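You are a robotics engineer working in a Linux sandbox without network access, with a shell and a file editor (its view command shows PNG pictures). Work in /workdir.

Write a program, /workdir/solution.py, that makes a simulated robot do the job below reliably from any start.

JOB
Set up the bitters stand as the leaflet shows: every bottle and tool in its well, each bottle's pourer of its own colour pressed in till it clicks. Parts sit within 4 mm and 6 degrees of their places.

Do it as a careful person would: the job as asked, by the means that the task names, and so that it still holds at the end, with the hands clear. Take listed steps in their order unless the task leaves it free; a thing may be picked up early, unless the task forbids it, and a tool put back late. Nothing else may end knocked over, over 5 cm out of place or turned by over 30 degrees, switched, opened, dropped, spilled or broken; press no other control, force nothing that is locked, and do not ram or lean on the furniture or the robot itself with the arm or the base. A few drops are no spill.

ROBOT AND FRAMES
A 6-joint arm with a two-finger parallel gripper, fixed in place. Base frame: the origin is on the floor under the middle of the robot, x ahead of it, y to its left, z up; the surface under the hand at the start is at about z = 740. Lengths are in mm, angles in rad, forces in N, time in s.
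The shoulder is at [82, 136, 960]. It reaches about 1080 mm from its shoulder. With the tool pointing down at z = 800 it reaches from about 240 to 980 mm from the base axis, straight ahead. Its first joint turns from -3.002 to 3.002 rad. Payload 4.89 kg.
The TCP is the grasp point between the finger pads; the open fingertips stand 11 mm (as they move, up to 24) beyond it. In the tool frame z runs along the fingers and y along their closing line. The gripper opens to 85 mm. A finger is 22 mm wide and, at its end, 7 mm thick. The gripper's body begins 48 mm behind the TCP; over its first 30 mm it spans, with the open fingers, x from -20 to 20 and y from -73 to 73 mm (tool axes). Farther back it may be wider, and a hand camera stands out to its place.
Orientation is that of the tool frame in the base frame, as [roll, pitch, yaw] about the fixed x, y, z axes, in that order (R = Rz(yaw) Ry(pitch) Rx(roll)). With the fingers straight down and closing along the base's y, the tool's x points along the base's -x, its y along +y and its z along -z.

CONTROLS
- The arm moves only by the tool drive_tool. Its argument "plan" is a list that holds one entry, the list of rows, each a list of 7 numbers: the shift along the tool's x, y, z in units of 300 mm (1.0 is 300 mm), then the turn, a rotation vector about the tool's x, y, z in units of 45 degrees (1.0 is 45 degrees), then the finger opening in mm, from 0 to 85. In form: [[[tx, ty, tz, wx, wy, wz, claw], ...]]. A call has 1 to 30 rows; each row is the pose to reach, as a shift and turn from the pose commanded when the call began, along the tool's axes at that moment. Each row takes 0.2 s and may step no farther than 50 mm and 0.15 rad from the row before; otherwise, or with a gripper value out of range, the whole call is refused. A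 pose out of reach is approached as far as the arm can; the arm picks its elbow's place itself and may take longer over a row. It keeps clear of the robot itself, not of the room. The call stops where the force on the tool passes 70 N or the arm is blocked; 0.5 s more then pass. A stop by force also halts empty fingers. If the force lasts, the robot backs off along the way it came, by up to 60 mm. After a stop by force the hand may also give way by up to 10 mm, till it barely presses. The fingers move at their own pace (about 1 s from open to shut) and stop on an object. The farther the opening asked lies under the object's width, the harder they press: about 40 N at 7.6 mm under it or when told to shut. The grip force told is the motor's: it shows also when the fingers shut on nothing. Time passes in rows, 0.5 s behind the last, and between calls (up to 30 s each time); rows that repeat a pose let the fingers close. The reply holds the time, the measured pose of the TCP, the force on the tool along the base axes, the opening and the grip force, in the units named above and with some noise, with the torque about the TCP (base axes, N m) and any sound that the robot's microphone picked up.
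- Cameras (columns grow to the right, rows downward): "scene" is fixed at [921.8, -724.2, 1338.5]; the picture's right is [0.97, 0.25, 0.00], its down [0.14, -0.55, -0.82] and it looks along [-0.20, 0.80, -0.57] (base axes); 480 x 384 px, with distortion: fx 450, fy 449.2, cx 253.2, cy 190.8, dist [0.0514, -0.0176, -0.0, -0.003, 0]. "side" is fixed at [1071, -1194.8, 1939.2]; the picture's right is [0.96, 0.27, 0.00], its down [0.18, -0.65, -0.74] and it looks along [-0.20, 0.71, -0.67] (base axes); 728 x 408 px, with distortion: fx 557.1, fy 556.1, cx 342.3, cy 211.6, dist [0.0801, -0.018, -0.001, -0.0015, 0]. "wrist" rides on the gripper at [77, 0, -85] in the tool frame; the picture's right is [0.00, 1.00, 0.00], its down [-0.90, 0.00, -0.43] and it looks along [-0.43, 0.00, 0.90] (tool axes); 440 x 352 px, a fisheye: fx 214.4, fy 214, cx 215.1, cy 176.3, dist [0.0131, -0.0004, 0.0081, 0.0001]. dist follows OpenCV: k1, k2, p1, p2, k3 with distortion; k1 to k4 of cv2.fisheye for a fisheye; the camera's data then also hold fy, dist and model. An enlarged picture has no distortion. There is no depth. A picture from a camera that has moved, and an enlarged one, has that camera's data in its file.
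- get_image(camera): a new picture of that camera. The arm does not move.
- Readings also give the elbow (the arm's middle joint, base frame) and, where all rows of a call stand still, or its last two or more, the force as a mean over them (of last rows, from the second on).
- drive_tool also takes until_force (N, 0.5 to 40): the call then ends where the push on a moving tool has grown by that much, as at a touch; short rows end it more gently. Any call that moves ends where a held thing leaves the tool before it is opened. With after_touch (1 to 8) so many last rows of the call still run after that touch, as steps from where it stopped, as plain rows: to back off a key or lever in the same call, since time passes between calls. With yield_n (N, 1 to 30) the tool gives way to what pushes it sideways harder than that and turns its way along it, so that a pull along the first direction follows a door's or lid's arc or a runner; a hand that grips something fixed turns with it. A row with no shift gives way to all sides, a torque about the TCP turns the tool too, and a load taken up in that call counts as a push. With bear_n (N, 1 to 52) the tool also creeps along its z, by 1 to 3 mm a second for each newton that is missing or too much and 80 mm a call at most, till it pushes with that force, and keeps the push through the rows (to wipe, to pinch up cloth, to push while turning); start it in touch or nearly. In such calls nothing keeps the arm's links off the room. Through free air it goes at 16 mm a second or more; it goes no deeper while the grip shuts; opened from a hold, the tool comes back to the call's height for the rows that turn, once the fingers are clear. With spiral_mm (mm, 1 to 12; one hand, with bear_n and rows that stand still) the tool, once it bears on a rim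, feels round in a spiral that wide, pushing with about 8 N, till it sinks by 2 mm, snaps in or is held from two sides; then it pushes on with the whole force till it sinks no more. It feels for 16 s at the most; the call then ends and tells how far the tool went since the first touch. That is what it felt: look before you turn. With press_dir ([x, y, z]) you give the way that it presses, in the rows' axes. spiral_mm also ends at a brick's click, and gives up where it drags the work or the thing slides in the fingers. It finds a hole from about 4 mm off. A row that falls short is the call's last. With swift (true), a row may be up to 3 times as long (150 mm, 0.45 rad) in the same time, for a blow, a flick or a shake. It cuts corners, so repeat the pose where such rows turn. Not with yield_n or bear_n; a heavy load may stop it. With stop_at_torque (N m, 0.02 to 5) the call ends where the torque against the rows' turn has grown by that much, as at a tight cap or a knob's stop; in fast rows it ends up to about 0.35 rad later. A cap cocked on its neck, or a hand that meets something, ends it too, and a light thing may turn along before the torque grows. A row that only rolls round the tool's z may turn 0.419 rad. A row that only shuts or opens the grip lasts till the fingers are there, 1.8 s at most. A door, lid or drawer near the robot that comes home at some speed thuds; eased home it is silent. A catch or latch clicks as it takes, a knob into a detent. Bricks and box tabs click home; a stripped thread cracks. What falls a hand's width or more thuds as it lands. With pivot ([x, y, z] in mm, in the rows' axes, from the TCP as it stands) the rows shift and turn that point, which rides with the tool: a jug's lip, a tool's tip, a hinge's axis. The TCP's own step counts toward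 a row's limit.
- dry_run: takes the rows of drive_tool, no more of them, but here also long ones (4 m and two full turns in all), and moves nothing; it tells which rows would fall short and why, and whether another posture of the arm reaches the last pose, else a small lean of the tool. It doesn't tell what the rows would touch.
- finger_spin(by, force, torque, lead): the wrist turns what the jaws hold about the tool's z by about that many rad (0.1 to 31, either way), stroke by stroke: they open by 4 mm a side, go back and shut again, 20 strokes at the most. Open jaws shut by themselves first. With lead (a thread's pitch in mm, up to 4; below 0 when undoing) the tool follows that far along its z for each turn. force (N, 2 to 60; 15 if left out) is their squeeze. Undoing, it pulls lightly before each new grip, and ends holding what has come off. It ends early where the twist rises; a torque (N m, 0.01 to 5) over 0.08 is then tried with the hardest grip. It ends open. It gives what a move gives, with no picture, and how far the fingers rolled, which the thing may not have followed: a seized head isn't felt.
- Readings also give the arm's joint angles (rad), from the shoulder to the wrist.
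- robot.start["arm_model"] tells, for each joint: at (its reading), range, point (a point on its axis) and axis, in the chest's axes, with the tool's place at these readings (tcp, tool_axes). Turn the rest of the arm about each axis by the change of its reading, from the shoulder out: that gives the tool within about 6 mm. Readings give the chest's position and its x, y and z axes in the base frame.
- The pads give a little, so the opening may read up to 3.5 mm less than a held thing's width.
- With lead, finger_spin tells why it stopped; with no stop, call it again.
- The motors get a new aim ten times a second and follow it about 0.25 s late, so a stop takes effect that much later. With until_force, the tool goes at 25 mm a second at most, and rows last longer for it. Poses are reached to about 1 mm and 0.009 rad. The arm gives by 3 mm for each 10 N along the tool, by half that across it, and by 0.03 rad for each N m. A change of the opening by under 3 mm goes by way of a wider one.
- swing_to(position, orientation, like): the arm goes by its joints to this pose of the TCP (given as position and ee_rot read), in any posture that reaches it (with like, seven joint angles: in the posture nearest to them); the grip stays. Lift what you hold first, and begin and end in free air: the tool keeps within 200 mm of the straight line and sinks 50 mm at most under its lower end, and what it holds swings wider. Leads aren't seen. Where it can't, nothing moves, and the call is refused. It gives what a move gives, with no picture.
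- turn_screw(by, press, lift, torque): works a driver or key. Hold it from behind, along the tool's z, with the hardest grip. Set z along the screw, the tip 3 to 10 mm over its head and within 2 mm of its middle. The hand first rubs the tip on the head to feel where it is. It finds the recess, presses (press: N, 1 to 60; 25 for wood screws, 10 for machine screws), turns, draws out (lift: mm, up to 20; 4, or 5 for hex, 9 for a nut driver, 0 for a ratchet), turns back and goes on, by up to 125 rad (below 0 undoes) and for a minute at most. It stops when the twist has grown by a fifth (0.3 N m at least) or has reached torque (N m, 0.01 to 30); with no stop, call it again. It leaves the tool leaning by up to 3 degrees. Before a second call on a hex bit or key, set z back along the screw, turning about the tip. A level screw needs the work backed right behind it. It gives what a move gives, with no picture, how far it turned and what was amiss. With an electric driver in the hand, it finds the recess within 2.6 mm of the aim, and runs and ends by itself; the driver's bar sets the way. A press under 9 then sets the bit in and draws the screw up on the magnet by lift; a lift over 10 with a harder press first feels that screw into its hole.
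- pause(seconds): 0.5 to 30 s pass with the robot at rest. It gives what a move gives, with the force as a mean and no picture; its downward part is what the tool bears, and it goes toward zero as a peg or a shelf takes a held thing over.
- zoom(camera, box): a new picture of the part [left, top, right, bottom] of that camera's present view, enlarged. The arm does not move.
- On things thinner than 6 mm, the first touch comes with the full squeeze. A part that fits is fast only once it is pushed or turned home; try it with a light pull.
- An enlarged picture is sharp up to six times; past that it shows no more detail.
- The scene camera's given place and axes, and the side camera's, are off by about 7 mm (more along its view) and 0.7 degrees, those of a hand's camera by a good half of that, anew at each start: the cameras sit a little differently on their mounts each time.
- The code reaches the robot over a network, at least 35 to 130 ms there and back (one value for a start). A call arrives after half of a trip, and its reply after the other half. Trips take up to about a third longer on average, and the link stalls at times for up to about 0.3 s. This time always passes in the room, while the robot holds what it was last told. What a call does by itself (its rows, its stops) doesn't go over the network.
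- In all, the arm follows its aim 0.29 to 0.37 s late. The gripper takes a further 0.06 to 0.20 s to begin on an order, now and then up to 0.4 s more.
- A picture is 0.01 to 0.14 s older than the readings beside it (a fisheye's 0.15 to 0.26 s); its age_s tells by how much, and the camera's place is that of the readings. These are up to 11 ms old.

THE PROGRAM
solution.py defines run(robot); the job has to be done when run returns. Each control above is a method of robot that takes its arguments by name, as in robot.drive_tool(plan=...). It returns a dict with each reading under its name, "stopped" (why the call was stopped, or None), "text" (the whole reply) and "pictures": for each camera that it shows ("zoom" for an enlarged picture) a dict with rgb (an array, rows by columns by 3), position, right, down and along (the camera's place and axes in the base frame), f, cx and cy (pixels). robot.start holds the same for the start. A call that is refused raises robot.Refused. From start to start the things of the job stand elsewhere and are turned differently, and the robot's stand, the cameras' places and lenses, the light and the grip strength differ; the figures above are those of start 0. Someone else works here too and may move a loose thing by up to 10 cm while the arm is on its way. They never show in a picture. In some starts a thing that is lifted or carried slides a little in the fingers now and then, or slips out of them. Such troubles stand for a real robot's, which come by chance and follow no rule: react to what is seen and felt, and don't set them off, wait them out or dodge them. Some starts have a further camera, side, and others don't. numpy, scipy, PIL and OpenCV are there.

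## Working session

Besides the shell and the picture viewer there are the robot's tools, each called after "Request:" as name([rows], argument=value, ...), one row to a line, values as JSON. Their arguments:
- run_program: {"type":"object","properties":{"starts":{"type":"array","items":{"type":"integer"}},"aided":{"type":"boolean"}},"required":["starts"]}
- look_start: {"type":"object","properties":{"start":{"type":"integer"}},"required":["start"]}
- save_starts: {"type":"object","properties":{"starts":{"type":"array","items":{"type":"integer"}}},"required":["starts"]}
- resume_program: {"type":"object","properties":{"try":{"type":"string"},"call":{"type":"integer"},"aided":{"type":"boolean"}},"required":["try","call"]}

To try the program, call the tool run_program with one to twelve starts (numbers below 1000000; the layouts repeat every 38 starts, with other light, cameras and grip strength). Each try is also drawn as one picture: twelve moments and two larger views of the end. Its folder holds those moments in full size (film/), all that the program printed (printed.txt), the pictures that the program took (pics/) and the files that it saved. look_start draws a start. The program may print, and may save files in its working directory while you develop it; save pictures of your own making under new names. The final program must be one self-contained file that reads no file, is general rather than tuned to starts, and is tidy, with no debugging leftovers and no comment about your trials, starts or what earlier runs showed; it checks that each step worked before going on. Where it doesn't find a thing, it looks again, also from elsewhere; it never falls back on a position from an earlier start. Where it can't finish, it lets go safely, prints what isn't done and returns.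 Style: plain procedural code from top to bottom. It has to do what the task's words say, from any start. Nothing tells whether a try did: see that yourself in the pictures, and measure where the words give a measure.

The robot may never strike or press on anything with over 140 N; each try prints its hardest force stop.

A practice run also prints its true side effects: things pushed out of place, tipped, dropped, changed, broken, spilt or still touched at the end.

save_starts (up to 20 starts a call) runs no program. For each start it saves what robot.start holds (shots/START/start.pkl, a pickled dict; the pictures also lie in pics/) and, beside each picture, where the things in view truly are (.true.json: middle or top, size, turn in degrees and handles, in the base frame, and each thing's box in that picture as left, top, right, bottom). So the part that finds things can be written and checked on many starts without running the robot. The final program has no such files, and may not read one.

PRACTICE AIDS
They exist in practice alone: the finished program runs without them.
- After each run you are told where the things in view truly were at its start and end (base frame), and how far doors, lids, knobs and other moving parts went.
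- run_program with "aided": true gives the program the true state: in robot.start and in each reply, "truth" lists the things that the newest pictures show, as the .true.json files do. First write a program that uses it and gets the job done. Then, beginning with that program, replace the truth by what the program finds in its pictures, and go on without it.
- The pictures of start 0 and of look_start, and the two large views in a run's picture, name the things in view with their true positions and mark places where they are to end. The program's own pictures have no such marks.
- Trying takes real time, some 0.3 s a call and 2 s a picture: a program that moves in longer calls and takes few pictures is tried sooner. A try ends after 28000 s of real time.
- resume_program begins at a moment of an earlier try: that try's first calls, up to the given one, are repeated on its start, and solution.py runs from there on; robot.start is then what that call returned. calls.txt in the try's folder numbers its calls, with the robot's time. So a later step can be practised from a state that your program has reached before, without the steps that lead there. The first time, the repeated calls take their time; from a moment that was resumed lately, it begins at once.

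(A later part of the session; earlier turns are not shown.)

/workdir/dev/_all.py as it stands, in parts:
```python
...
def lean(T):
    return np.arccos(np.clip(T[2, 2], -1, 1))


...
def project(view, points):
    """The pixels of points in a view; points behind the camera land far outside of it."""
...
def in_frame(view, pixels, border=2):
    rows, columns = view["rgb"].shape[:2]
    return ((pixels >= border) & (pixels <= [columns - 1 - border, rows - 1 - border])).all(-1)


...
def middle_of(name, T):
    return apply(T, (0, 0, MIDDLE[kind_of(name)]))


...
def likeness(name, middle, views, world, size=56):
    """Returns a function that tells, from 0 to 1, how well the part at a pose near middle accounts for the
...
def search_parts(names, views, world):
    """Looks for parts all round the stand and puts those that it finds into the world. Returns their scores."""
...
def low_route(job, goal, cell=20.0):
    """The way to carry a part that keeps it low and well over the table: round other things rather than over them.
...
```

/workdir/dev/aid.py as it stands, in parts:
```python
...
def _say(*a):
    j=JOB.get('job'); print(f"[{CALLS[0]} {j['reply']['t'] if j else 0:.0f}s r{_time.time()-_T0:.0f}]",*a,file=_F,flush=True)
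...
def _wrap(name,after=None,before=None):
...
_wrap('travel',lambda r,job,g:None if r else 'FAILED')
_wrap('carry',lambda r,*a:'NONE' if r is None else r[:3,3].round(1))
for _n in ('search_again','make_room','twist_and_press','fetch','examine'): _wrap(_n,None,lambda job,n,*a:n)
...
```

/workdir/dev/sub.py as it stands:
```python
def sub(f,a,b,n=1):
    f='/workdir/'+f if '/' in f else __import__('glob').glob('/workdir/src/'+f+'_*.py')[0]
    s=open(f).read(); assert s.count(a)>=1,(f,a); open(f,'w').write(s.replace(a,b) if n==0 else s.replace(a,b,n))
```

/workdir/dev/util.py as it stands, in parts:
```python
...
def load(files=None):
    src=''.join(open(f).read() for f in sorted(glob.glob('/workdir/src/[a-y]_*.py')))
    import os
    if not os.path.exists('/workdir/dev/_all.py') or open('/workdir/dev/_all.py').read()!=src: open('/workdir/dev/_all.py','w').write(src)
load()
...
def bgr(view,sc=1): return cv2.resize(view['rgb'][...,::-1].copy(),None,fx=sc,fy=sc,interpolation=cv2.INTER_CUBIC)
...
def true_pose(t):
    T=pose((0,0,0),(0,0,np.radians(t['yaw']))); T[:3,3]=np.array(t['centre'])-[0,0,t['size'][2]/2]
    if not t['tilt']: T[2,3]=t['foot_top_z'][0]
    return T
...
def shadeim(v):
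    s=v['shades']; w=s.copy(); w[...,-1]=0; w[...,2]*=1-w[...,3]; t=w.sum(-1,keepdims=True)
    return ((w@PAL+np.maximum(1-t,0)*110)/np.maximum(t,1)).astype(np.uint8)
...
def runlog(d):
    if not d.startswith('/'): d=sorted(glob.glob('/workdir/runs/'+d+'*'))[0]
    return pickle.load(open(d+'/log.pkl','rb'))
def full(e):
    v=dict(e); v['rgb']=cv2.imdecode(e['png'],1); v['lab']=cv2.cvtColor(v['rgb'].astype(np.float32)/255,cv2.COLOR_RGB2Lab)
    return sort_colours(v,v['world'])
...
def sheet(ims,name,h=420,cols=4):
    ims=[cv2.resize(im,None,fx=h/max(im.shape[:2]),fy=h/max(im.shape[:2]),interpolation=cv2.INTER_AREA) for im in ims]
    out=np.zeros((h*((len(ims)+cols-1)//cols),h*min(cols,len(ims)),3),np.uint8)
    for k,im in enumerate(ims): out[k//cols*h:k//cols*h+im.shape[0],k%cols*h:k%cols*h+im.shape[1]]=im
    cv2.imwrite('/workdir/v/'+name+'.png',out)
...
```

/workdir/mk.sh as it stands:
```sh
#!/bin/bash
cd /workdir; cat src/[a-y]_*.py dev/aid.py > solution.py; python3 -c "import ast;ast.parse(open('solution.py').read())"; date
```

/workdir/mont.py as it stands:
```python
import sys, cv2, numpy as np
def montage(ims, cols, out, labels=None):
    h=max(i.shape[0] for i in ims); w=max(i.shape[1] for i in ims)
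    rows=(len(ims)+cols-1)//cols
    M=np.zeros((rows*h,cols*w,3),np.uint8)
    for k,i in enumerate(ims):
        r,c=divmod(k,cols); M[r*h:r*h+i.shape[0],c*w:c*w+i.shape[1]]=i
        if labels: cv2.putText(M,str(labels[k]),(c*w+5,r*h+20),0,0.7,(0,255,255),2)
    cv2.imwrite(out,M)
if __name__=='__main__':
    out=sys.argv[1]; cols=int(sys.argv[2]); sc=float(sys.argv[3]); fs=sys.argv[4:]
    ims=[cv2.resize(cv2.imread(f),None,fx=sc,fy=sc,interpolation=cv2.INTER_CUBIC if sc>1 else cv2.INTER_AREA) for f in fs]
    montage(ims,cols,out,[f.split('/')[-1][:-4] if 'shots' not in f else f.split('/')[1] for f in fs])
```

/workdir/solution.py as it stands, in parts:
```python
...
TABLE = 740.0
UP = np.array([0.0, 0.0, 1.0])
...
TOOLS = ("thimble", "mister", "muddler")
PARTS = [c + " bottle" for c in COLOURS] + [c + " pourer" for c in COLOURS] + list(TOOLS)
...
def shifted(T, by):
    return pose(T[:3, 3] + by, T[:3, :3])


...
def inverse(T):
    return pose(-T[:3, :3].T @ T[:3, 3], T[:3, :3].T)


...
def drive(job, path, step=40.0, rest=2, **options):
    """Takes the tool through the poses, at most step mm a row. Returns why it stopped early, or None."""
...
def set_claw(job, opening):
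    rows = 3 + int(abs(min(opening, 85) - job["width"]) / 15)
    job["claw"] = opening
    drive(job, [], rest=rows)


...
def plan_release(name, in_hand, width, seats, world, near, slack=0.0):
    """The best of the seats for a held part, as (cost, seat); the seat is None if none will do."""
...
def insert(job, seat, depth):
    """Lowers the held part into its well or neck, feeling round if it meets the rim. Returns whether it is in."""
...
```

```bash
cd /workdir && cat > dev/drop.py <<'EOF'

# ---- development only: lets parts fall to practise the recovery
_carry=carry; _DROP={}
def carry(job,seats,depth):
    if not _DROP:
        rng=np.random.default_rng(int(abs(job['world']['stand'][0,3])*1000)); _DROP['rng']=rng
        _DROP['todo']={PARTS[rng.integers(4)],TOOLS[rng.integers(3)],PARTS[4+rng.integers(4)]}
    n,rng=job['held'],_DROP['rng']
    if n in _DROP['todo'] and job['width']>3:
        _DROP['todo'].discard(n)
        seat=plan_release(n,job['in_hand'],job['width'],seats(),job['world'],job['tcp'],1.6)[1]
        path=low_route(job,shifted(seat,(depth+22)*UP)@inverse(job['in_hand'])) if seat is not None else None
        if path:
            f=rng.uniform(0.1,0.95)
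            drive(job,path[:max(1,int(f*len(path)))],step=23,rest=1)
            _say('LETTING FALL',n,round(f,2),(job['tcp']@job['in_hand'])[:3,3].round())
            set_claw(job,job['width']+12); set_claw(job,0)
            if job['width']<3: return None
    return _carry(job,seats,depth)
EOF
python3 - <<'EOF'
import sys; sys.path.insert(0,'/workdir/dev')
from sub import sub
sub('dev/aid.py',"_wrap('carry',","_wrap('low_route',lambda r,job,g:'NONE' if r is None else f\"{len(r)} top {max((T@job['in_hand'])[2,3] for T in r)-TABLE:.0f}\")\n_wrap('carry',")
EOF
cat src/[a-y]_*.py dev/aid.py dev/drop.py > solution.py; python3 -c "import ast;ast.parse(open('solution.py').read())"
```

```text
(no output)
```

Request:
run_program(starts=[829,868,907,946,985,1024,1026,1067], aided=true)

```text
start 829: the program ran to its end; ended at 934 s after 469 calls; force stops 0; side effects: none; picture: runs/016_start829/film.png
truly, at the start (base frame, mm): bitters stand middle [648.0, 0.0, 760.0], turned -43.0 degrees; small orange bottle middle [516.0, 237.0, 802.0], turned 111.0 degrees; small green bottle middle [459.0, -54.0, 802.0], turned 176.0 degrees; small purple bottle middle [445.0, 139.0, 802.0], turned 9.0 degrees; small blue bottle middle [688.0, 231.0, 802.0], turned 141.0 degrees; thimble measure middle [597.0, -167.0, 778.0], turned 64.0 degrees; citrus mister middle [748.0, -243.0, 791.0], turned -132.0 degrees; wooden muddler middle [671.0, -290.0, 808.0], turned 169.0 degrees; orange pourer middle [714.0, -322.0, 773.0], turned -24.0 degrees; green pourer middle [626.0, -232.0, 773.0], turned -19.0 degrees; purple pourer middle [799.0, -290.0, 773.0], turned -173.0 degrees; blue pourer middle [892.0, -252.0, 773.0], turned -9.0 degrees; pourer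 block middle [849.0, -177.0, 753.0], turned -45.0 degrees
truly, at the end (base frame, mm): bitters stand middle [648.0, 0.0, 760.0], turned -43.0 degrees; small orange bottle middle [588.0, 106.0, 810.0], turned 99.0 degrees; small green bottle middle [644.0, 54.0, 810.0], turned -167.0 degrees; small purple bottle middle [702.0, 1.0, 810.0], turned -16.0 degrees; small blue bottle middle [760.0, -51.0, 810.0], turned 114.0 degrees; thimble measure middle [560.0, 20.0, 786.0], turned 66.0 degrees; citrus mister middle [617.0, -33.0, 799.0], turned -115.0 degrees; wooden muddler middle [674.0, -87.0, 816.0], turned -169.0 degrees; orange pourer middle [588.0, 106.0, 889.0], turned -43.0 degrees; green pourer middle [644.0, 54.0, 889.0], turned -42.0 degrees; purple pourer middle [702.0, 1.0, 889.0], turned -43.0 degrees; blue pourer middle [760.0, -51.0, 889.0], turned -42.0 degrees; bitters leaflet middle [879.0, 52.0, 873.0], turned -45.0 degrees; pourer block middle [849.0, -177.0, 753.0], turned -45.0 degrees
Done: all parts are in their places.
calls 469 pictures 145 real 1718

start 868: the program ran to its end; ended at 921 s after 417 calls; force stops 0; side effects: none; picture: runs/016_start868/film.png
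truly, at the start (base frame, mm): bitters stand middle [625.0, 8.0, 760.0], turned -41.0 degrees; small orange bottle middle [375.0, 194.0, 802.0], turned -143.0 degrees; small green bottle middle [413.0, 115.0, 802.0], turned 52.0 degrees; small purple bottle middle [331.0, 64.0, 802.0], turned 95.0 degrees; small blue bottle middle [518.0, 218.0, 802.0], turned -121.0 degrees; thimble measure middle [505.0, -92.0, 778.0], turned -110.0 degrees; citrus mister middle [742.0, -287.0, 791.0], turned 46.0 degrees; wooden muddler middle [672.0, -208.0, 808.0], turned 150.0 degrees; orange pourer middle [539.0, -186.0, 773.0], turned 74.0 degrees; green pourer middle [596.0, -224.0, 773.0], turned 150.0 degrees; purple pourer middle [732.0, -197.0, 773.0], turned -18.0 degrees; blue pourer middle [807.0, -241.0, 773.0], turned 76.0 degrees; yellow coupling middle [711.0, 445.0, 749.0], turned 136.0 degrees; brown coupling middle [756.0, 424.0, 749.0], turned 136.0 degrees; green coupling middle [782.0, 383.0, 749.0], turned 136.0 degrees
truly, at the end (base frame, mm): bitters stand middle [625.0, 8.0, 760.0], turned -41.0 degrees; small orange bottle middle [562.0, 114.0, 810.0], turned -154.0 degrees; small green bottle middle [620.0, 62.0, 810.0], turned 40.0 degrees; small purple bottle middle [680.0, 10.0, 810.0], turned 97.0 degrees; small blue bottle middle [737.0, -41.0, 810.0], turned -147.0 degrees; thimble measure middle [537.0, 25.0, 786.0], turned -90.0 degrees; citrus mister middle [595.0, -26.0, 799.0], turned 65.0 degrees; wooden muddler middle [654.0, -79.0, 816.0], turned 90.0 degrees; orange pourer middle [562.0, 114.0, 889.0], turned -41.0 degrees; green pourer middle [620.0, 62.0, 889.0], turned -39.0 degrees; purple pourer middle [680.0, 10.0, 889.0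], turned -43.0 degrees; blue pourer middle [737.0, -41.0, 889.0], turned -42.0 degrees; bitters leaflet middle [864.0, 83.0, 873.0], turned -45.0 degrees; pourer block middle [814.0, -141.0, 753.0], turned -45.0 degrees
Done: all parts are in their places.
calls 417 pictures 149 real 1776

start 907: the program ran to its end; ended at 809 s after 403 calls; force stops 0; side effects: none; picture: runs/016_start907/film.png
truly, at the start (base frame, mm): bitters stand middle [642.0, 177.0, 760.0], turned 140.0 degrees; small orange bottle middle [514.0, 401.0, 802.0], turned -131.0 degrees; small green bottle middle [412.0, 296.0, 802.0], turned 28.0 degrees; small purple bottle middle [538.0, 83.0, 802.0], turned -42.0 degrees; small blue bottle middle [654.0, 427.0, 802.0], turned 115.0 degrees; thimble measure middle [576.0, 17.0, 778.0], turned -162.0 degrees; citrus mister middle [840.0, -132.0, 791.0], turned -21.0 degrees; wooden muddler middle [760.0, -2.0, 808.0], turned 130.0 degrees; orange pourer middle [666.0, -48.0, 773.0], turned 104.0 degrees; green pourer middle [900.0, -97.0, 773.0], turned 105.0 degrees; purple pourer middle [778.0, -114.0, 773.0], turned -63.0 degrees; blue pourer middle [830.0, 77.0, 773.0], turned 116.0 degrees; bitters leaflet middle [879.0, 264.0, 873.0], turned -45.0 degrees
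truly, at the end (base frame, mm): bitters stand middle [642.0, 177.0, 760.0], turned 140.0 degrees; small orange bottle middle [708.0, 74.0, 810.0], turned -156.0 degrees; small green bottle middle [647.0, 124.0, 810.0], turned -11.0 degrees; small purple bottle middle [587.0, 173.0, 810.0], turned -37.0 degrees; small blue bottle middle [527.0, 223.0, 810.0], turned 108.0 degrees; thimble measure middle [732.0, 161.0, 786.0], turned -142.0 degrees; citrus mister middle [671.0, 211.0, 799.0], turned 16.0 degrees; wooden muddler middle [611.0, 262.0, 816.0], turned -180.0 degrees; orange pourer middle [708.0, 74.0, 889.0], turned 141.0 degrees; green pourer middle [647.0, 124.0, 889.0], turned 142.0 degrees; purple pourer middle [587.0, 173.0, 889.0], turned 140.0 degrees; blue pourer middle [527.0, 223.0, 889.0], turned 139.0 degrees; pourer block middle [884.0, 0.0, 753.0], turned -45.0 degrees; bitters leaflet middle [879.0, 264.0, 873.0], turned -45.0 degrees
Done: all parts are in their places.
calls 403 pictures 119 real 1479

start 946: the program ran to its end; ended at 1013 s after 463 calls; force stops 0; side effects: none; picture: runs/016_start946/film.png
truly, at the start (base frame, mm): bitters stand middle [607.0, 37.0, 760.0], turned -42.0 degrees; small orange bottle middle [409.0, -10.0, 802.0], turned 12.0 degrees; small green bottle middle [356.0, 122.0, 802.0], turned 156.0 degrees; small purple bottle middle [486.0, 284.0, 802.0], turned -96.0 degrees; small blue bottle middle [431.0, 155.0, 802.0], turned -39.0 degrees; thimble measure middle [648.0, -193.0, 778.0], turned -174.0 degrees; citrus mister middle [544.0, -207.0, 791.0], turned -51.0 degrees; wooden muddler middle [647.0, -289.0, 808.0], turned 136.0 degrees; orange pourer middle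 [761.0, -269.0, 773.0], turned 25.0 degrees; green pourer middle [823.0, -250.0, 773.0], turned -157.0 degrees; purple pourer middle [909.0, -165.0, 773.0], turned -40.0 degrees; blue pourer middle [565.0, -139.0, 773.0], turned 42.0 degrees; yellow coupling middle [711.0, 445.0, 749.0], turned 136.0 degrees; brown coupling middle [756.0, 424.0, 749.0], turned 136.0 degrees
truly, at the end (base frame, mm): bitters stand middle [607.0, 37.0, 760.0], turned -42.0 degrees; small orange bottle middle [544.0, 143.0, 810.0], turned 30.0 degrees; small green bottle middle [603.0, 93.0, 810.0], turned 148.0 degrees; small purple bottle middle [662.0, 41.0, 810.0], turned -114.0 degrees; small blue bottle middle [720.0, -12.0, 810.0], turned -51.0 degrees; thimble measure middle [518.0, 54.0, 786.0], turned -156.0 degrees; citrus mister middle [576.0, 3.0, 799.0], turned 50.0 degrees; wooden muddler middle [636.0, -47.0, 816.0], turned 154.0 degrees; orange pourer middle [544.0, 143.0, 889.0], turned -42.0 degrees; green pourer middle [603.0, 93.0, 889.0], turned -41.0 degrees; purple pourer middle [662.0, 41.0, 889.0], turned -44.0 degrees; blue pourer middle [720.0, -12.0, 889.0], turned -41.0 degrees; bitters leaflet middle [849.0, 85.0, 873.0], turned -45.0 degrees; pourer block middle [813.0, -141.0, 753.0], turned -45.0 degrees
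Done: all parts are in their places.
calls 463 pictures 155 real 1839

start 985: the program ran to its end; ended at 1259 s after 513 calls; force stops 0; side effects: citrus mister on the floor; picture: runs/016_start985/film.png
truly, at the start (base frame, mm): bitters stand middle [714.0, -14.0, 760.0], turned -45.0 degrees; small orange bottle middle [483.0, 157.0, 802.0], turned -152.0 degrees; small green bottle middle [614.0, 314.0, 802.0], turned -140.0 degrees; small purple bottle middle [588.0, 169.0, 802.0], turned -149.0 degrees; small blue bottle middle [540.0, -46.0, 802.0], turned -54.0 degrees; thimble measure middle [686.0, -197.0, 778.0], turned 1.0 degrees; citrus mister middle [824.0, -344.0, 791.0], turned 7.0 degrees; wooden muddler middle [768.0, -283.0, 808.0], turned 148.0 degrees; orange pourer middle [624.0, -131.0, 773.0], turned -101.0 degrees; green pourer middle [829.0, -260.0, 773.0], turned -29.0 degrees; purple pourer middle [756.0, -216.0, 773.0], turned -122.0 degrees; blue pourer middle [962.0, -252.0, 773.0], turned 169.0 degrees
truly, at the end (base frame, mm): bitters stand middle [714.0, -14.0, 760.0], turned -45.0 degrees; small orange bottle middle [658.0, 94.0, 810.0], turned -147.0 degrees; small green bottle middle [713.0, 41.0, 810.0], turned -169.0 degrees; small purple bottle middle [769.0, -15.0, 810.0], turned -164.0 degrees; small blue bottle middle [824.0, -69.0, 810.0], turned -54.0 degrees; thimble measure middle [627.0, 9.0, 786.0], turned 0.0 degrees; citrus mister middle [399.0, -75.0, 16.0], turned 158.0 degrees; wooden muddler middle [737.0, -101.0, 816.0], turned 163.0 degrees; orange pourer middle [658.0, 94.0, 889.0], turned -45.0 degrees; green pourer middle [713.0, 41.0, 889.0], turned -45.0 degrees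; purple pourer middle [769.0, -15.0, 889.0], turned -45.0 degrees; blue pourer middle [824.0, -69.0, 889.0], turned -45.0 degrees; pourer block middle [919.0, -177.0, 753.0], turned -45.0 degrees; bitters leaflet middle [947.0, 53.0, 873.0], turned -43.0 degrees
Not done: mister
calls 513 pictures 211 real 2296

start 1024: the program ran to its end; ended at 1335 s after 575 calls; force stops 0; side effects: none; picture: runs/016_start1024/film.png
truly, at the start (base frame, mm): bitters stand middle [600.0, -9.0, 760.0], turned -55.0 degrees; small orange bottle middle [413.0, 207.0, 802.0], turned 9.0 degrees; small green bottle middle [364.0, 151.0, 802.0], turned -135.0 degrees; small purple bottle middle [550.0, 360.0, 802.0], turned -69.0 degrees; small blue bottle middle [496.0, 266.0, 802.0], turned 131.0 degrees; thimble measure middle [787.0, -193.0, 778.0], turned 27.0 degrees; citrus mister middle [699.0, 96.0, 791.0], turned -114.0 degrees; wooden muddler middle [748.0, -253.0, 808.0], turned 142.0 degrees; orange pourer middle [689.0, -238.0, 773.0], turned 4.0 degrees; green pourer middle [812.0, 4.0, 773.0], turned -177.0 degrees; purple pourer middle [939.0, -136.0, 773.0], turned -36.0 degrees; blue pourer middle [898.0, -106.0, 782.0], turned -45.0 degrees; pourer block middle [849.0, -106.0, 753.0], turned -45.0 degrees
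truly, at the end (base frame, mm): bitters stand middle [600.0, -9.0, 760.0], turned -55.0 degrees; small orange bottle middle [563.0, 109.0, 810.0], turned -2.0 degrees; small green bottle middle [609.0, 43.0, 810.0], turned -147.0 degrees; small purple bottle middle [655.0, -19.0, 810.0], turned -95.0 degrees; small blue bottle middle [698.0, -85.0, 810.0], turned 117.0 degrees; thimble measure middle [518.0, 30.0, 786.0], turned 34.0 degrees; citrus mister middle [518.0, 158.0, 791.0], turned -128.0 degrees; wooden muddler middle [607.0, -98.0, 816.0], turned 132.0 degrees; orange pourer middle [563.0, 109.0, 889.0], turned -56.0 degrees; green pourer middle [609.0, 43.0, 889.0], turned -54.0 degrees; purple pourer middle [655.0, -19.0, 889.0], turned -55.0 degrees; blue pourer middle [698.0, -85.0, 889.0], turned -55.0 degrees; bitters leaflet middle [876.0, 135.0, 873.0], turned -46.0 degrees; pourer block middle [849.0, -106.0, 753.0], turned -45.0 degrees
Not done: mister
calls 575 pictures 206 real 2397

start 1026: the program ran to its end; ended at 1052 s after 498 calls; force stops 0; side effects: none; picture: runs/016_start1026/film.png
truly, at the start (base frame, mm): bitters stand middle [784.0, 81.0, 760.0], turned -43.0 degrees; small orange bottle middle [557.0, 107.0, 802.0], turned 179.0 degrees; small green bottle middle [545.0, 211.0, 802.0], turned -42.0 degrees; small purple bottle middle [625.0, 57.0, 802.0], turned -42.0 degrees; small blue bottle middle [472.0, 158.0, 802.0], turned -156.0 degrees; thimble measure middle [818.0, -175.0, 778.0], turned 54.0 degrees; citrus mister middle [959.0, -207.0, 791.0], turned -46.0 degrees; wooden muddler middle [847.0, -242.0, 808.0], turned 142.0 degrees; orange pourer middle [769.0, -134.0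, 773.0], turned 13.0 degrees; green pourer middle [908.0, -163.0, 773.0], turned -78.0 degrees; purple pourer middle [908.0, -56.0, 759.0], turned 157.0 degrees; blue pourer middle [898.0, -293.0, 773.0], turned -132.0 degrees
truly, at the end (base frame, mm): bitters stand middle [784.0, 81.0, 760.0], turned -43.0 degrees; small orange bottle middle [725.0, 188.0, 810.0], turned -180.0 degrees; small green bottle middle [781.0, 135.0, 810.0], turned -42.0 degrees; small purple bottle middle [838.0, 81.0, 810.0], turned -128.0 degrees; small blue bottle middle [895.0, 27.0, 810.0], turned 129.0 degrees; thimble measure middle [698.0, 102.0, 786.0], turned 71.0 degrees; citrus mister middle [753.0, 48.0, 799.0], turned -29.0 degrees; wooden muddler middle [809.0, -6.0, 816.0], turned 147.0 degrees; orange pourer middle [725.0, 188.0, 889.0], turned -44.0 degrees; green pourer middle [781.0, 135.0, 889.0], turned -44.0 degrees; purple pourer middle [838.0, 81.0, 889.0], turned -43.0 degrees; blue pourer middle [895.0, 27.0, 889.0], turned -43.0 degrees; bitters leaflet middle [1021.0, 123.0, 873.0], turned -45.0 degrees; pourer block middle [990.0, -106.0, 753.0], turned -45.0 degrees; syrup pump unit middle [1125.0, 388.0, 794.0], turned -135.0 degrees; yellow coupling middle [888.0, 481.0, 749.0], turned 136.0 degrees
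Done: all parts are in their places.
calls 498 pictures 146 real 1973

start 1067: the program ran to its end; ended at 996 s after 463 calls; force stops 0; side effects: none; picture: runs/016_start1067/film.png
truly, at the start (base frame, mm): bitters stand middle [714.0, -85.0, 760.0], turned -45.0 degrees; small orange bottle middle [709.0, -298.0, 802.0], turned -178.0 degrees; small green bottle middle [758.0, 160.0, 802.0], turned 26.0 degrees; small purple bottle middle [554.0, -137.0, 802.0], turned 7.0 degrees; small blue bottle middle [588.0, 124.0, 802.0], turned -38.0 degrees; thimble measure middle [604.0, -224.0, 778.0], turned 68.0 degrees; citrus mister middle [824.0, -426.0, 791.0], turned -178.0 degrees; wooden muddler middle [740.0, -370.0, 808.0], turned 134.0 degrees; orange pourer middle [816.0, -219.0, 771.0], turned 156.0 degrees; green pourer middle [919.0, -198.0, 782.0], turned -45.0 degrees; purple pourer middle [787.0, -327.0, 773.0], turned -173.0 degrees; blue pourer middle [991.0, -285.0, 773.0], turned 65.0 degrees; yellow coupling middle [817.0, 339.0, 749.0], turned 136.0 degrees; brown coupling middle [862.0, 317.0, 749.0], turned 136.0 degrees; green coupling middle [888.0, 277.0, 749.0], turned 136.0 degrees
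truly, at the end (base frame, mm): bitters stand middle [714.0, -85.0, 760.0], turned -45.0 degrees; small orange bottle middle [657.0, 24.0, 810.0], turned -149.0 degrees; small green bottle middle [714.0, -30.0, 810.0], turned 11.0 degrees; small purple bottle middle [767.0, -86.0, 810.0], turned 10.0 degrees; small blue bottle middle [825.0, -140.0, 810.0], turned -53.0 degrees; thimble measure middle [627.0, -62.0, 786.0], turned 94.0 degrees; citrus mister middle [682.0, -117.0, 799.0], turned -118.0 degrees; wooden muddler middle [738.0, -173.0, 816.0], turned 149.0 degrees; orange pourer middle [657.0, 24.0, 889.0], turned -44.0 degrees; green pourer middle [714.0, -30.0, 889.0], turned -44.0 degrees; purple pourer middle [767.0, -86.0, 889.0], turned -44.0 degrees; blue pourer middle [825.0, -140.0, 889.0], turned -47.0 degrees; bitters leaflet middle [959.0, -32.0, 873.0], turned -44.0 degrees; pourer block middle [919.0, -248.0, 753.0], turned -45.0 degrees
Done: all parts are in their places.
calls 463 pictures 147 real 1820
```

```bash
cd /workdir && python3 odd.py '016_start1024' '016_start985' | cut -c1-150
```

```text
== 016_start1024
[119] LETTING FALL blueB 0.16 [500. 215. 782.]
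[124] search_again > ['blueB']
[135] check_parts ['blueB']
[259] LETTING FALL blueP 0.22 [871. -106. 795.]
[262] fit_held 1v 0.56 blueP [876.5 -115.4 782.1] lean 5.2 yaw -48 err [4.1 -4.6 14.5] tilt 3 yaw -56.0 change [5.8 -9. -12.9]
[264] fit_held 1v 0.76 blueP [691.9 -75.2 883.4] lean 4.9 yaw -55 err [-0.1 -0.9 3.8] tilt 8 yaw -65.0 change [-4.7 8.8 -10.9]
[273] lower left 19.9 xy [-0.4 1.2] F [0. -0.5 -0.4] M [-0.05, -0.02, 0.01]
[275] fit_held 1v 0.85 blueP [694.8 -83. 878.1] lean 1.2 yaw -55 err [-0.1 0.3 1.6] tilt 3 yaw -65.0 change [-1.2 1.4 -1.8]
[283] confirm_seated blueP False
[283] twist_and_press > blueP
[349] LETTING FALL mister 0.55 [518. 158. 802.]
[354] search_again > ['mister']
[365] check_parts ['mister']
 0.40 mister [520.4 -10.5 790.6] lean 82.7 yaw -64 err [52.9 -165.8 6.2]
[370] measure 1v 0.02 mister [564.5 69.4 777.4] lean 83.2 yaw -3 err [72.8 -131.9 -7.5]
[373] check_parts ['mister']
[373] search_again > {'mister'}
 0.27 mister [520.4 -10.5 790.6] lean 82.7 yaw -64 err [52.9 -165.8 6.2]
[386] check_parts ['mister']
[387] measure 2v 0.03 mister [625.7 -78.2 785.5] lean 86.8 yaw 180 err [101.6 -185.6 -2.6]
[391] check_parts ['mister']
[392] measure 3v 0.05 mister [547.5 76.6 777.7] lean 74.0 yaw -5 err [59.3 -120.3 0.8]
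[395] check_parts ['mister']
[396] measure 3v 0.05 mister [622.5 -33.3 780. ] yaw -0 err [104.5 -191.3 40. ]
[396] search_again > ['mister']
[407] check_parts ['mister']
 0.22 mister [520.4 -10.5 790.6] lean 82.7 yaw -64 err [52.9 -165.8 6.2]
[411] measure 1v 0.07 mister [558.2 73.2 798.7] lean 91.8 yaw 42 err [67.1 -128.1 6.1]
[414] check_parts ['mister']
[415] measure 2v 0.12 mister [615.4 -75.8 836.2] lean 116.8 yaw -119 err [99.5 -188.3 22.2]
[417] check_parts ['mister']
[418] measure 3v 0.07 mister [611.2 -10. 780. ] yaw -0 err [93.2 -168. 40. ]
[422] measure 3v 0.16 mister [628.3 -42.3 780. ] yaw -0 err [110.3 -200.3 40. ]
[422] search_again > ['mister']
 0.38 mister [524.4 -5.4 789.1] lean 89.2 yaw 90 err [57.4 -162.1 -1.2]
[438] check_parts ['mister']
[439] measure 1v 0.06 mister [563.9 60.5 755.8] lean 63.4 yaw -36 err [76.4 -131.4 -12.4]
[441] check_parts ['mister']
[442] measure 2v 0.19 mister [618.9 -16.3 780. ] yaw -0 err [100.9 -174.3 40. ]
[445] check_parts ['mister']
[446] measure 3v 0.19 mister [621.6 -23.7 780. ] yaw 0 err [103.6 -181.7 40. ]
[448] check_parts ['mister']
[449] measure 3v 0.13 mister [617.3 -25.3 780. ] yaw -0 err [99.3 -183.3 40. ]
[449] search_again > ['mister']
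 0.30 mister [524.4 -5.4 789.1] lean 89.2 yaw 90 err [57.4 -162.1 -1.2]
[463] check_parts ['mister']
[464] measure 1v 0.06 mister [547.3 62.1 772.9] lean 78.0 yaw -76 err [67.2 -128.3 -7.6]
[467] measure 2v 0.10 mister [604.6 -15. 780. ] yaw 0 err [86.6 -173. 40. ]
[470] check_parts ['mister']
[471] measure 3v 0.08 mister [672.6 42.2 866.8] lean 132.4 yaw 64 err [121.3 -133.5 41.4]
[475] check_parts ['mister']
[476] measure 3v 0.05 mister [658.8 -82.1 801.5] lean 94.0 yaw -114 err [113.1 -197.5 6.9]
[476] search_again > ['mister']
[487] check_parts ['mister']
 0.16 mister [524.4 -5.4 789.1] lean 89.2 yaw 90 err [57.4 -162.1 -1.2]
[491] check_parts ['mister']
[492] measure 1v 0.05 mister [585.7 57.7 740.7] lean 51.3 yaw -14 err [86.4 -135.5 -18.4]
[494] check_parts ['mister']
[495] measure 2v 0.11 mister [615.8 -3.7 780. ] yaw -0 err [97.8 -161.7 40. ]
[498] check_parts ['mister']
[499] measure 3v 0.13 mister [617.2 -25.9 780. ] yaw -0 err [99.2 -183.9 40. ]
[501] check_parts ['mister']
[502] measure 3v 0.09 mister [619.9 -18.7 780. ] yaw 0 err [101.9 -176.7 40. ]
[502] search_again > ['mister']
 0.42 mister [521.5 -6.4 779.3] lean 78.6 yaw 27 err [53.4 -164.5 -1.6]
[513] set_up mister False
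[553] set_up mister False
[564] set_up mister False
== 016_start985
[31] LETTING FALL orangeB 0.39 [526. 124. 781.]
[36] search_again > ['orangeB']
[47] check_parts ['orangeB']
[171] LETTING FALL greenP 0.83 [696. -34. 836.]
[176] search_again > ['greenP']
[187] check_parts ['greenP']
[223] low_route NONE
[296] LETTING FALL mister 0.65 [751. -174. 823.]
[299] fit_held 1v 0.69 mister [749.8 -175.3 823.2] lean 0.9 yaw 9 err [0.7 -1.4 43.2] tilt 1 change [-1. -0.3 -0.1]
[300] ~ stopped in row 17: the held thing left the tool; the command [] [678.7 -58.9 875.2] [0.0, 0.2, 0.0] w 0.0
[300] travel FAILED
[300] carry NONE
[301] ~ None ['heard: thud'] [678.4 -59.9 875.4] [0.7, -0.3, -0.8] w 42.5
[303] search_again > ['mister']
[315] check_parts ['mister']
 0.08 mister [749.8 -175.3 823.2] lean 0.9 yaw 9 err [351.7 -100.4 858.2] tilt 90
[319] check_parts ['mister']
[319] search_again > {'mister'}
[330] check_parts ['mister']
 0.10 mister [749.8 -175.3 823.2] lean 0.9 yaw 9 err [351.7 -100.4 858.2] tilt 90
[334] check_parts ['mister']
[335] measure 1v 0.00 mister [753.6 -177.3 740. ] yaw 0 err [354.6 -102.3 775. ] tilt 90
[338] check_parts ['mister']
[339] measure 2v 0.00 mister [760.6 -178.5 740. ] yaw 0 err [361.6 -103.5 775. ] tilt 90
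[342] check_parts ['mister']
[343] measure 3v 0.00 mister [781.2 -193.4 740. ] yaw 0 err [382.2 -118.4 775. ] tilt 90
[346] measure 3v 0.00 mister [751.2 -180.4 740. ] yaw -0 err [352.2 -105.4 775. ] tilt 90
[346] search_again > ['mister']
[357] check_parts ['mister']
 0.47 mister [688. -67.1 839.3] lean 123.4 yaw -87 err [286.9 50.4 795.2] tilt 90
[360] check_parts ['mister']
[361] measure 1v 0.10 mister [688.4 8.9 780. ] yaw -0 err [289.4 83.9 815. ] tilt 90
[364] check_parts ['mister']
[365] measure 2v 0.09 mister [756.5 -45.6 795.2] lean 94.9 yaw -121 err [320.8 64.6 774.9] tilt 90
[368] measure 3v 0.08 mister [687.4 8.9 780. ] yaw 0 err [288.4 83.9 815. ] tilt 90
[371] measure 3v 0.11 mister [681.9 12.7 780. ] yaw 0 err [282.9 87.7 815. ] tilt 90
[371] search_again > ['mister']
 0.08 mister [688. -67.1 839.3] lean 123.4 yaw -87 err [286.9 50.4 795.2] tilt 90
[385] check_parts ['mister']
[386] measure 1v 0.09 mister [679.7 3.7 780. ] yaw -0 err [280.7 78.7 815. ] tilt 90
[389] check_parts ['mister']
[390] measure 2v 0.08 mister [687. 8.9 780. ] yaw -0 err [288. 83.9 815. ] tilt 90
[393] measure 3v 0.08 mister [685.9 11.6 780. ] yaw -0 err [286.9 86.6 815. ] tilt 90
[396] measure 3v 0.10 mister [683.6 8.1 780. ] yaw 0 err [284.6 83.1 815. ] tilt 90
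[396] search_again > ['mister']
 0.11 mister [688. -67.1 839.3] lean 123.4 yaw -87 err [286.9 50.4 795.2] tilt 90
[410] check_parts ['mister']
[411] measure 1v 0.07 mister [682. 7.1 780. ] yaw -0 err [283. 82.1 815. ] tilt 90
[414] check_parts ['mister']
[415] measure 2v 0.07 mister [691.1 14.1 780. ] yaw -0 err [292.1 89.1 815. ] tilt 90
[418] measure 3v 0.07 mister [689.7 16.1 780. ] yaw -0 err [290.7 91.1 815. ] tilt 90
[421] measure 3v 0.10 mister [683.9 8.2 780. ] yaw 0 err [284.9 83.2 815. ] tilt 90
[421] search_again > ['mister']
 0.15 mister [688. -67.1 839.3] lean 123.4 yaw -87 err [286.9 50.4 795.2] tilt 90
[435] check_parts ['mister']
[436] measure 1v 0.10 mister [753.2 -28.1 823.4] lean 106.2 yaw -44 err [310.8 69.6 793.2] tilt 90
[439] check_parts ['mister']
[440] measure 2v 0.09 mister [685.4 9. 780. ] yaw 0 err [286.4 84. 815. ] tilt 90
[443] measure 3v 0.08 mister [685.2 9.1 780. ] yaw -0 err [286.2 84.1 815. ] tilt 90
[446] measure 3v 0.10 mister [683.2 9.2 780. ] yaw 0 err [284.2 84.2 815. ] tilt 90
[446] search_again > ['mister']
 0.11 mister [688. -67.1 839.3] lean 123.4 yaw -87 err [286.9 50.4 795.2] tilt 90
[457] set_up mister False
[491] set_up mister False
[502] set_up mister False
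```

```bash
cd /workdir && python3 odd.py '016_start829' '016_start868' '016_start907' '016_start946' 016_start1026 016_start1067 | grep -v -e "check_parts" -e "search_again"| cut -c1-150
```

```text
== 016_start829
[91] LETTING FALL purpleB 0.79 [619. -10. 803.]
 0.47 purpleB [596.5 48.2 786.1] lean 58.7 yaw -46 err [-2.1 8.7 -23.4]
[112] measure 1v 0.68 purpleB [612. 7.9 780. ] yaw 0 err [-9. 16.9 0.5]
[178] LETTING FALL orangeP 0.5 [706. -128. 815.]
[181] fit_held 1v 0.48 orangeP [706.1 -129.8 817.7] lean 5.0 yaw -32 err [5. 4.1 37.1] tilt 22 yaw -25.0 change [0.3 -1.3 2.6]
[181] carry NONE
[181] put_back > 
[185] lower left 29.7 xy [1.4 -0.6] F [-0.8 1.1 0.3] M [-0.03, -0.03, -0.01]
[209] measure 1v 0.90 orangeP [571. 244.4 754.1] lean 89.1 yaw -16 err [-2.3 0.2 -0.4] tilt 90 yaw 82.0
[212] measure 2v 0.90 orangeP [571. 244.3 754.1] lean 89.3 yaw 43 err [-2.2 0.2 -0.6] tilt 90 yaw 82.0
[216] measure 3v 0.91 orangeP [571. 244.3 754. ] lean 89.3 yaw 27 err [-2.3 0.1 -0.6] tilt 90 yaw 82.0
[216] grip > orangeP cost 3.9 w30 open 48 tilt 52
[223] fit_held 1v 0.90 orangeP [571.9 243. 786.8] lean 89.7 yaw 57 err [-1.3 -0.2 -0. ] tilt 90 yaw 72.0 change [0.8 -0.7 0.7]
[335] LETTING FALL muddler 0.43 [659. -220. 803.]
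[416] grip False w58.1 tcp err [-1. -0.4 105.7]
== 016_start868
[73] LETTING FALL purpleB 0.65 [540. -9. 802.]
[218] LETTING FALL blueP 0.75 [747. -100. 855.]
 0.81 blueP [831.9 -102.7 781.5] lean 91.5 yaw -116 err [-14.1 8.7 1.6] tilt 100 yaw -112.0
[246] grip > blueP cost 6.1 w30 open 48 tilt 34
[276] LETTING FALL muddler 0.86 [662. -107. 802.]
[279] fit_held 1v 0.63 muddler [662.2 -107.1 801.8] lean 0.9 yaw -8 err [0.8 -0. 21.3] change [0.4 0.2 -0.5]
[281] fit_held 1v 0.73 muddler [667.1 -96. 765.7] lean 13.0 yaw -11 err [3.9 -3. -15.6] tilt 5 change [12.9 -19.7 -35.7]
[284] fit_held 1v 0.64 muddler [641.2 -59.6 798.2] lean 11.2 yaw -11 err [-2.9 6.8 -21.6] tilt 8 change [-13.2 18.4 -3.8]
[288] lower left 9.0 xy [0.1 0.5] F [-0.8 1.3 1.1] M [0.06, -0.02, 0.0]
[289] lower left 9.0 xy [0.2 0.2] F [0. -0.5 0.3] M [-0.05, -0.03, -0.03]
[292] measure 1v 0.43 muddler [643.2 -72.7 780. ] yaw -0 err [34.2 -33.7 56.5] tilt 91
[295] measure 2v 0.49 muddler [670.7 -80.6 740. ] lean 45.8 yaw 167 err [18.6 -18. -4.3] tilt 91
[298] confirm_seated muddler False
[302] measure 1v 0.61 muddler [610.5 -78.5 737.9] lean 26.9 yaw 55 err [21.6 -15.8 7. ] tilt 91
[320] measure 1v 0.54 muddler [684.9 -99.7 802.8] lean 98.3 yaw -90 err [22.7 -18.7 0.9] tilt 91
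[324] measure 2v 0.59 muddler [685.8 -105.2 795.9] lean 92.6 yaw 31 err [25.4 -21.1 0.8] tilt 91
[328] measure 3v 0.51 muddler [587.3 -14.9 793.2] lean 95.1 yaw -174 err [28.1 -22.6 -4.9] tilt 91
[328] make_room > muddler
[332] measure 1v 0.45 muddler [691.7 -100. 794.5] lean 91.8 yaw -33 err [24.8 -24.4 0.4] tilt 91
[342] grip > muddler cost 4.6 w21 open 39 tilt 34
[350] fit_held 1v 1.00 muddler [660.3 -83.5 822.5] lean 89.9 yaw 48 err [-0.5 1.5 -0.4] tilt 91 change [-0.8 -0.5 -2.7]
[360] measure 1v 0.99 muddler [654.2 -75.3 748.1] yaw 0 err [0.2 3.7 0.6]
== 016_start907
[105] LETTING FALL blueB 0.21 [643. 394. 802.]
[162] LETTING FALL orangeP 0.69 [696. 23. 875.]
[163] ~ None ['heard: thud'] [696.1 22.4 914.5] [-0.4, 0.6, -0.3] w 42.5
[348] LETTING FALL mister 0.87 [714. 161. 804.]
[351] fit_held 1v 0.67 mister [713.8 161.8 803.2] lean 1.2 yaw 29 err [-0.3 -1.2 23.2] change [-0.2 1.2 -1.1]
[353] fit_held 1v 0.76 mister [670.3 212.6 800.1] lean 0.4 yaw 35 err [-0.7 -0.8 23.1] tilt 1 change [0. 0.1 -0.8]
[360] lower left 23.1 xy [0.4 0.3] F [0.8 -0.9 1.4] M [0.0, -0.01, -0.03]
[361] lower left 23.1 xy [0.4 0.3] F [0.3 -0.4 1.4] M [0.03, 0.0, -0.01]
== 016_start946
[80] LETTING FALL purpleB 0.91 [606. 23. 802.]
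 0.50 purpleB [601. 41.5 780. ] yaw -0 err [-6. 18.5 0.5]
[101] measure 1v 0.47 purpleB [602.7 36.3 780. ] yaw 0 err [-4.3 13.3 0.5]
 0.58 purpleB [606.6 22.9 857. ] lean 149.2 yaw -39 err [-6.8 31.3 -38.7]
[205] confirm_seated greenP False
[205] twist_and_press > greenP
[234] LETTING FALL purpleP 0.56 [747. -105. 794.]
 0.91 purpleP [727.6 -84.2 740. ] yaw -0 err [3.6 -4.2 1.5] tilt 32 yaw -63.0
[269] grip > purpleP cost 6.0 w30 open 36 tilt 9
[352] LETTING FALL mister 0.6 [574. -96. 782.]
[355] fit_held 1v 0.73 mister [574.3 -96. 779.7] lean 0.1 yaw 34 err [0.3 -0.1 39.7] change [0.5 0.6 -2.3]
[357] fit_held 1v 0.57 mister [576.7 5.6 783.7] lean 12.1 yaw 63 err [-12.4 40.9 7.5] tilt 45 change [-0.8 1.1 -18.2]
[364] lower left 37.0 xy [-0.2 0.1] F [0.2 0.1 -0.9] M [0.09, -0.01, -0.01]
[366] fit_held 1v 0.45 mister [576.9 5.3 785.4] lean 0.3 yaw 63 err [-16.1 48. 7.4] tilt 48 change [-0.3 1.7 -1.9]
[368] lower left 30.9 xy [2.5 0.4] F [-0.4 -1. -1. ] M [0.0, 0.03, 0.0]
[377] measure 1v 0.00 mister [576.4 5.8 748. ] yaw -0 err [225.4 -34.2 43. ] tilt 90
[380] measure 2v 0.02 mister [570.5 21.5 780. ] yaw 0 err [219.5 -18.5 75. ] tilt 90
[384] measure 3v 0.01 mister [572.6 18.2 780. ] yaw -0 err [221.6 -21.8 75. ] tilt 90
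[384] confirm_seated mister False
[421] fit_held 1v 1.00 mister [325.5 -3.5 785.8] lean 89.2 yaw -27 err [-0.6 1.5 -0.5] tilt 90 change [-0.6 1. -3. ]
== 016_start1026
[61] LETTING FALL greenB 0.27 [587. 162. 802.]
[219] measure 2v 0.75 purpleP [927.3 -79.6 747. ] lean 66.6 yaw 150 err [-0.4 0. 1.2] tilt 67 yaw 157.0
[224] grip > purpleP cost 7.1 w30 open 48 tilt 17
[251] confirm_seated purpleP False
[251] twist_and_press > purpleP
[292] LETTING FALL blueP 0.25 [911. -228. 776.]
[295] fit_held 1v 0.37 blueP [909.6 -228.2 776. ] lean 0.4 yaw -115 err [-1.6 -3.2 35.5] tilt 12 yaw -136.0 change [-0.6 -0.2 -0.2]
[295] carry NONE
[295] put_back > 
[298] lower left 29.9 xy [-0.8 1. ] F [-0.5 0. -1.1] M [-0.02, -0.02, 0.0]
[309] measure 2v 0.87 blueP [637. 23. 768.7] lean 119.4 yaw 15 err [-1. 0.3 1.3] tilt 120 yaw 8.0
[340] grip > blueP cost 7.9 w30 open 48 tilt 43
[364] confirm_seated blueP False
[364] twist_and_press > blueP
[395] LETTING FALL muddler 0.2 [864. -224. 781.]
== 016_start1067
 0.71 greenB [758.9 163.4 740. ] yaw -0 err [0.9 3.4 0.5]
 0.84 orangeP [819.6 -222.2 739.9] yaw -0 err [3.6 -3.2 2.4] tilt 36 yaw 156.0
[77] LETTING FALL purpleB 0.36 [624. -133. 802.]
[99] measure 1v 0.58 purpleB [580. -178.8 740. ] yaw 0 err [8. 10.2 39.5] tilt 90
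[128] fit_held 1v 0.79 purpleB [614.5 -145.4 755.9] lean 72.4 yaw 153 err [2.3 2.5 -5.2] tilt 72 change [-1.4 -1.4 -34.8]
[131] fit_held 1v 0.76 purpleB [779.5 -131.9 813.5] lean 26.8 yaw -123 err [1. -2.5 -3.7] tilt 27 change [11.7 -47.9 11.9]
[133] fit_held 1v 0.90 purpleB [768.8 -81.9 805.3] lean 1.0 yaw -135 err [-0.1 0.1 -1.2] tilt 1 change [0.3 3.1 2.7]
[146] lower left 3.9 xy [-0.2 0.1] F [0.7 -0.1 -2. ] M [-0.01, 0.0, -0.01]
[147] lower left 3.9 xy [0.3 -0.2] F [-0.2 -0.2 1.5] M [0.08, 0.0, 0.01]
[182] measure 1v 0.72 orangeP [826. -227.7 746.6] lean 21.5 yaw 4 err [1. -0.2 6.7] tilt 36 yaw 156.0
[186] measure 2v 0.73 orangeP [829.5 -232.1 744.6] lean 36.3 yaw 149 err [-0.5 0.9 0.6] tilt 36 yaw 156.0
[253] LETTING FALL purpleP 0.11 [788. -315. 775.]
[256] fit_held 1v 0.29 purpleP [788. -313.2 773.9] lean 0.1 yaw -167 err [-5. 1.9 33.4] tilt 24 yaw -161.0 change [0.2 1.6 -0.6]
[256] carry NONE
[256] put_back > 
[259] ~ stopped in row 10: the held thing left the tool; the command [] [660.6 115. 810.3] [-0.2, 0.4, -0.1] w 0.0
[259] travel FAILED
 0.76 purpleP [629.6 119. 747.2] lean 63.0 yaw 13 err [3.2 2.6 11.4] tilt 118 yaw -59.0
[285] grip > purpleP cost 8.2 w30 open 48 tilt 52
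[296] fit_held 1v 0.99 purpleP [768.4 -83.2 894.6] lean 0.7 yaw -15 err [-0.6 1.4 1.1] yaw -10.0 change [0.8 0.6 -0.4]
[308] confirm_seated purpleP False
[308] twist_and_press > purpleP
[412] LETTING FALL thimble 0.7 [624. -127. 802.]
```

```bash
cd /workdir/dev && cat > t23.py <<'EOF'
from util import *
import _all
run,c0,c1,n=sys.argv[1],int(sys.argv[2]),int(sys.argv[3]),sys.argv[4]
L=runlog(run); V=[full(e) for e in L if c0<e['call']<=c1]; W=dict([e for e in L if e['call']==c1][0]['world'])
_m=_all.measure
def m(n,p,v,w,rough=False):
    r=_m(n,p,v,w,rough); print('measure',p.round(),round(r[0],2),middle_of(n,r[1]).round(),round(np.degrees(lean(r[1])))); return r
_all.measure=m
print(search_parts([n],V,W))
e=[e for e in L if e['call']==c1][0]; t=e['truth'][n]; print(t, W['stand'][:3,3])
print('at truth',_m(n,np.array(t['centre']),V,W,True)[0], likeness(n,middle_of(n,true_pose(t)),V,W)(true_pose(t)))
ims=[]
for v in V:
    u=project(v,np.array(t['centre'])).astype(int); 
    if in_frame(v,u,10):
        a,b=max(0,u[0]-60),max(0,u[1]-60); ims+= [cv2.resize(x[b:b+120,a:a+120],None,fx=3,fy=3) for x in (bgr(v),shadeim(v))]
sheet(ims,'a',360,4)
EOF
python3 t23.py 016_start1024 354 365 mister
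```

```text
measure [606. -17. 830.] 0.4 [610.  -6. 802.] 83
measure [594.  17. 790.] 0.19 [573.  -8. 870.] 0
measure [554. 154. 754.] 0.06 [561. 152. 830.] 0
{'mister': np.float64(0.3988167162483536)}
{'name': 'citrus mister', 'centre': [518.0, 158.0, 791.0], 'size': [32.0, 32.0, 102.0], 'yaw': -128.0, 'tilt': 0, 'foot_top_z': [740.0, 842.0]} [599.82  -9.2  740.01]
at truth 0.2158867868000291 0.18474646
```

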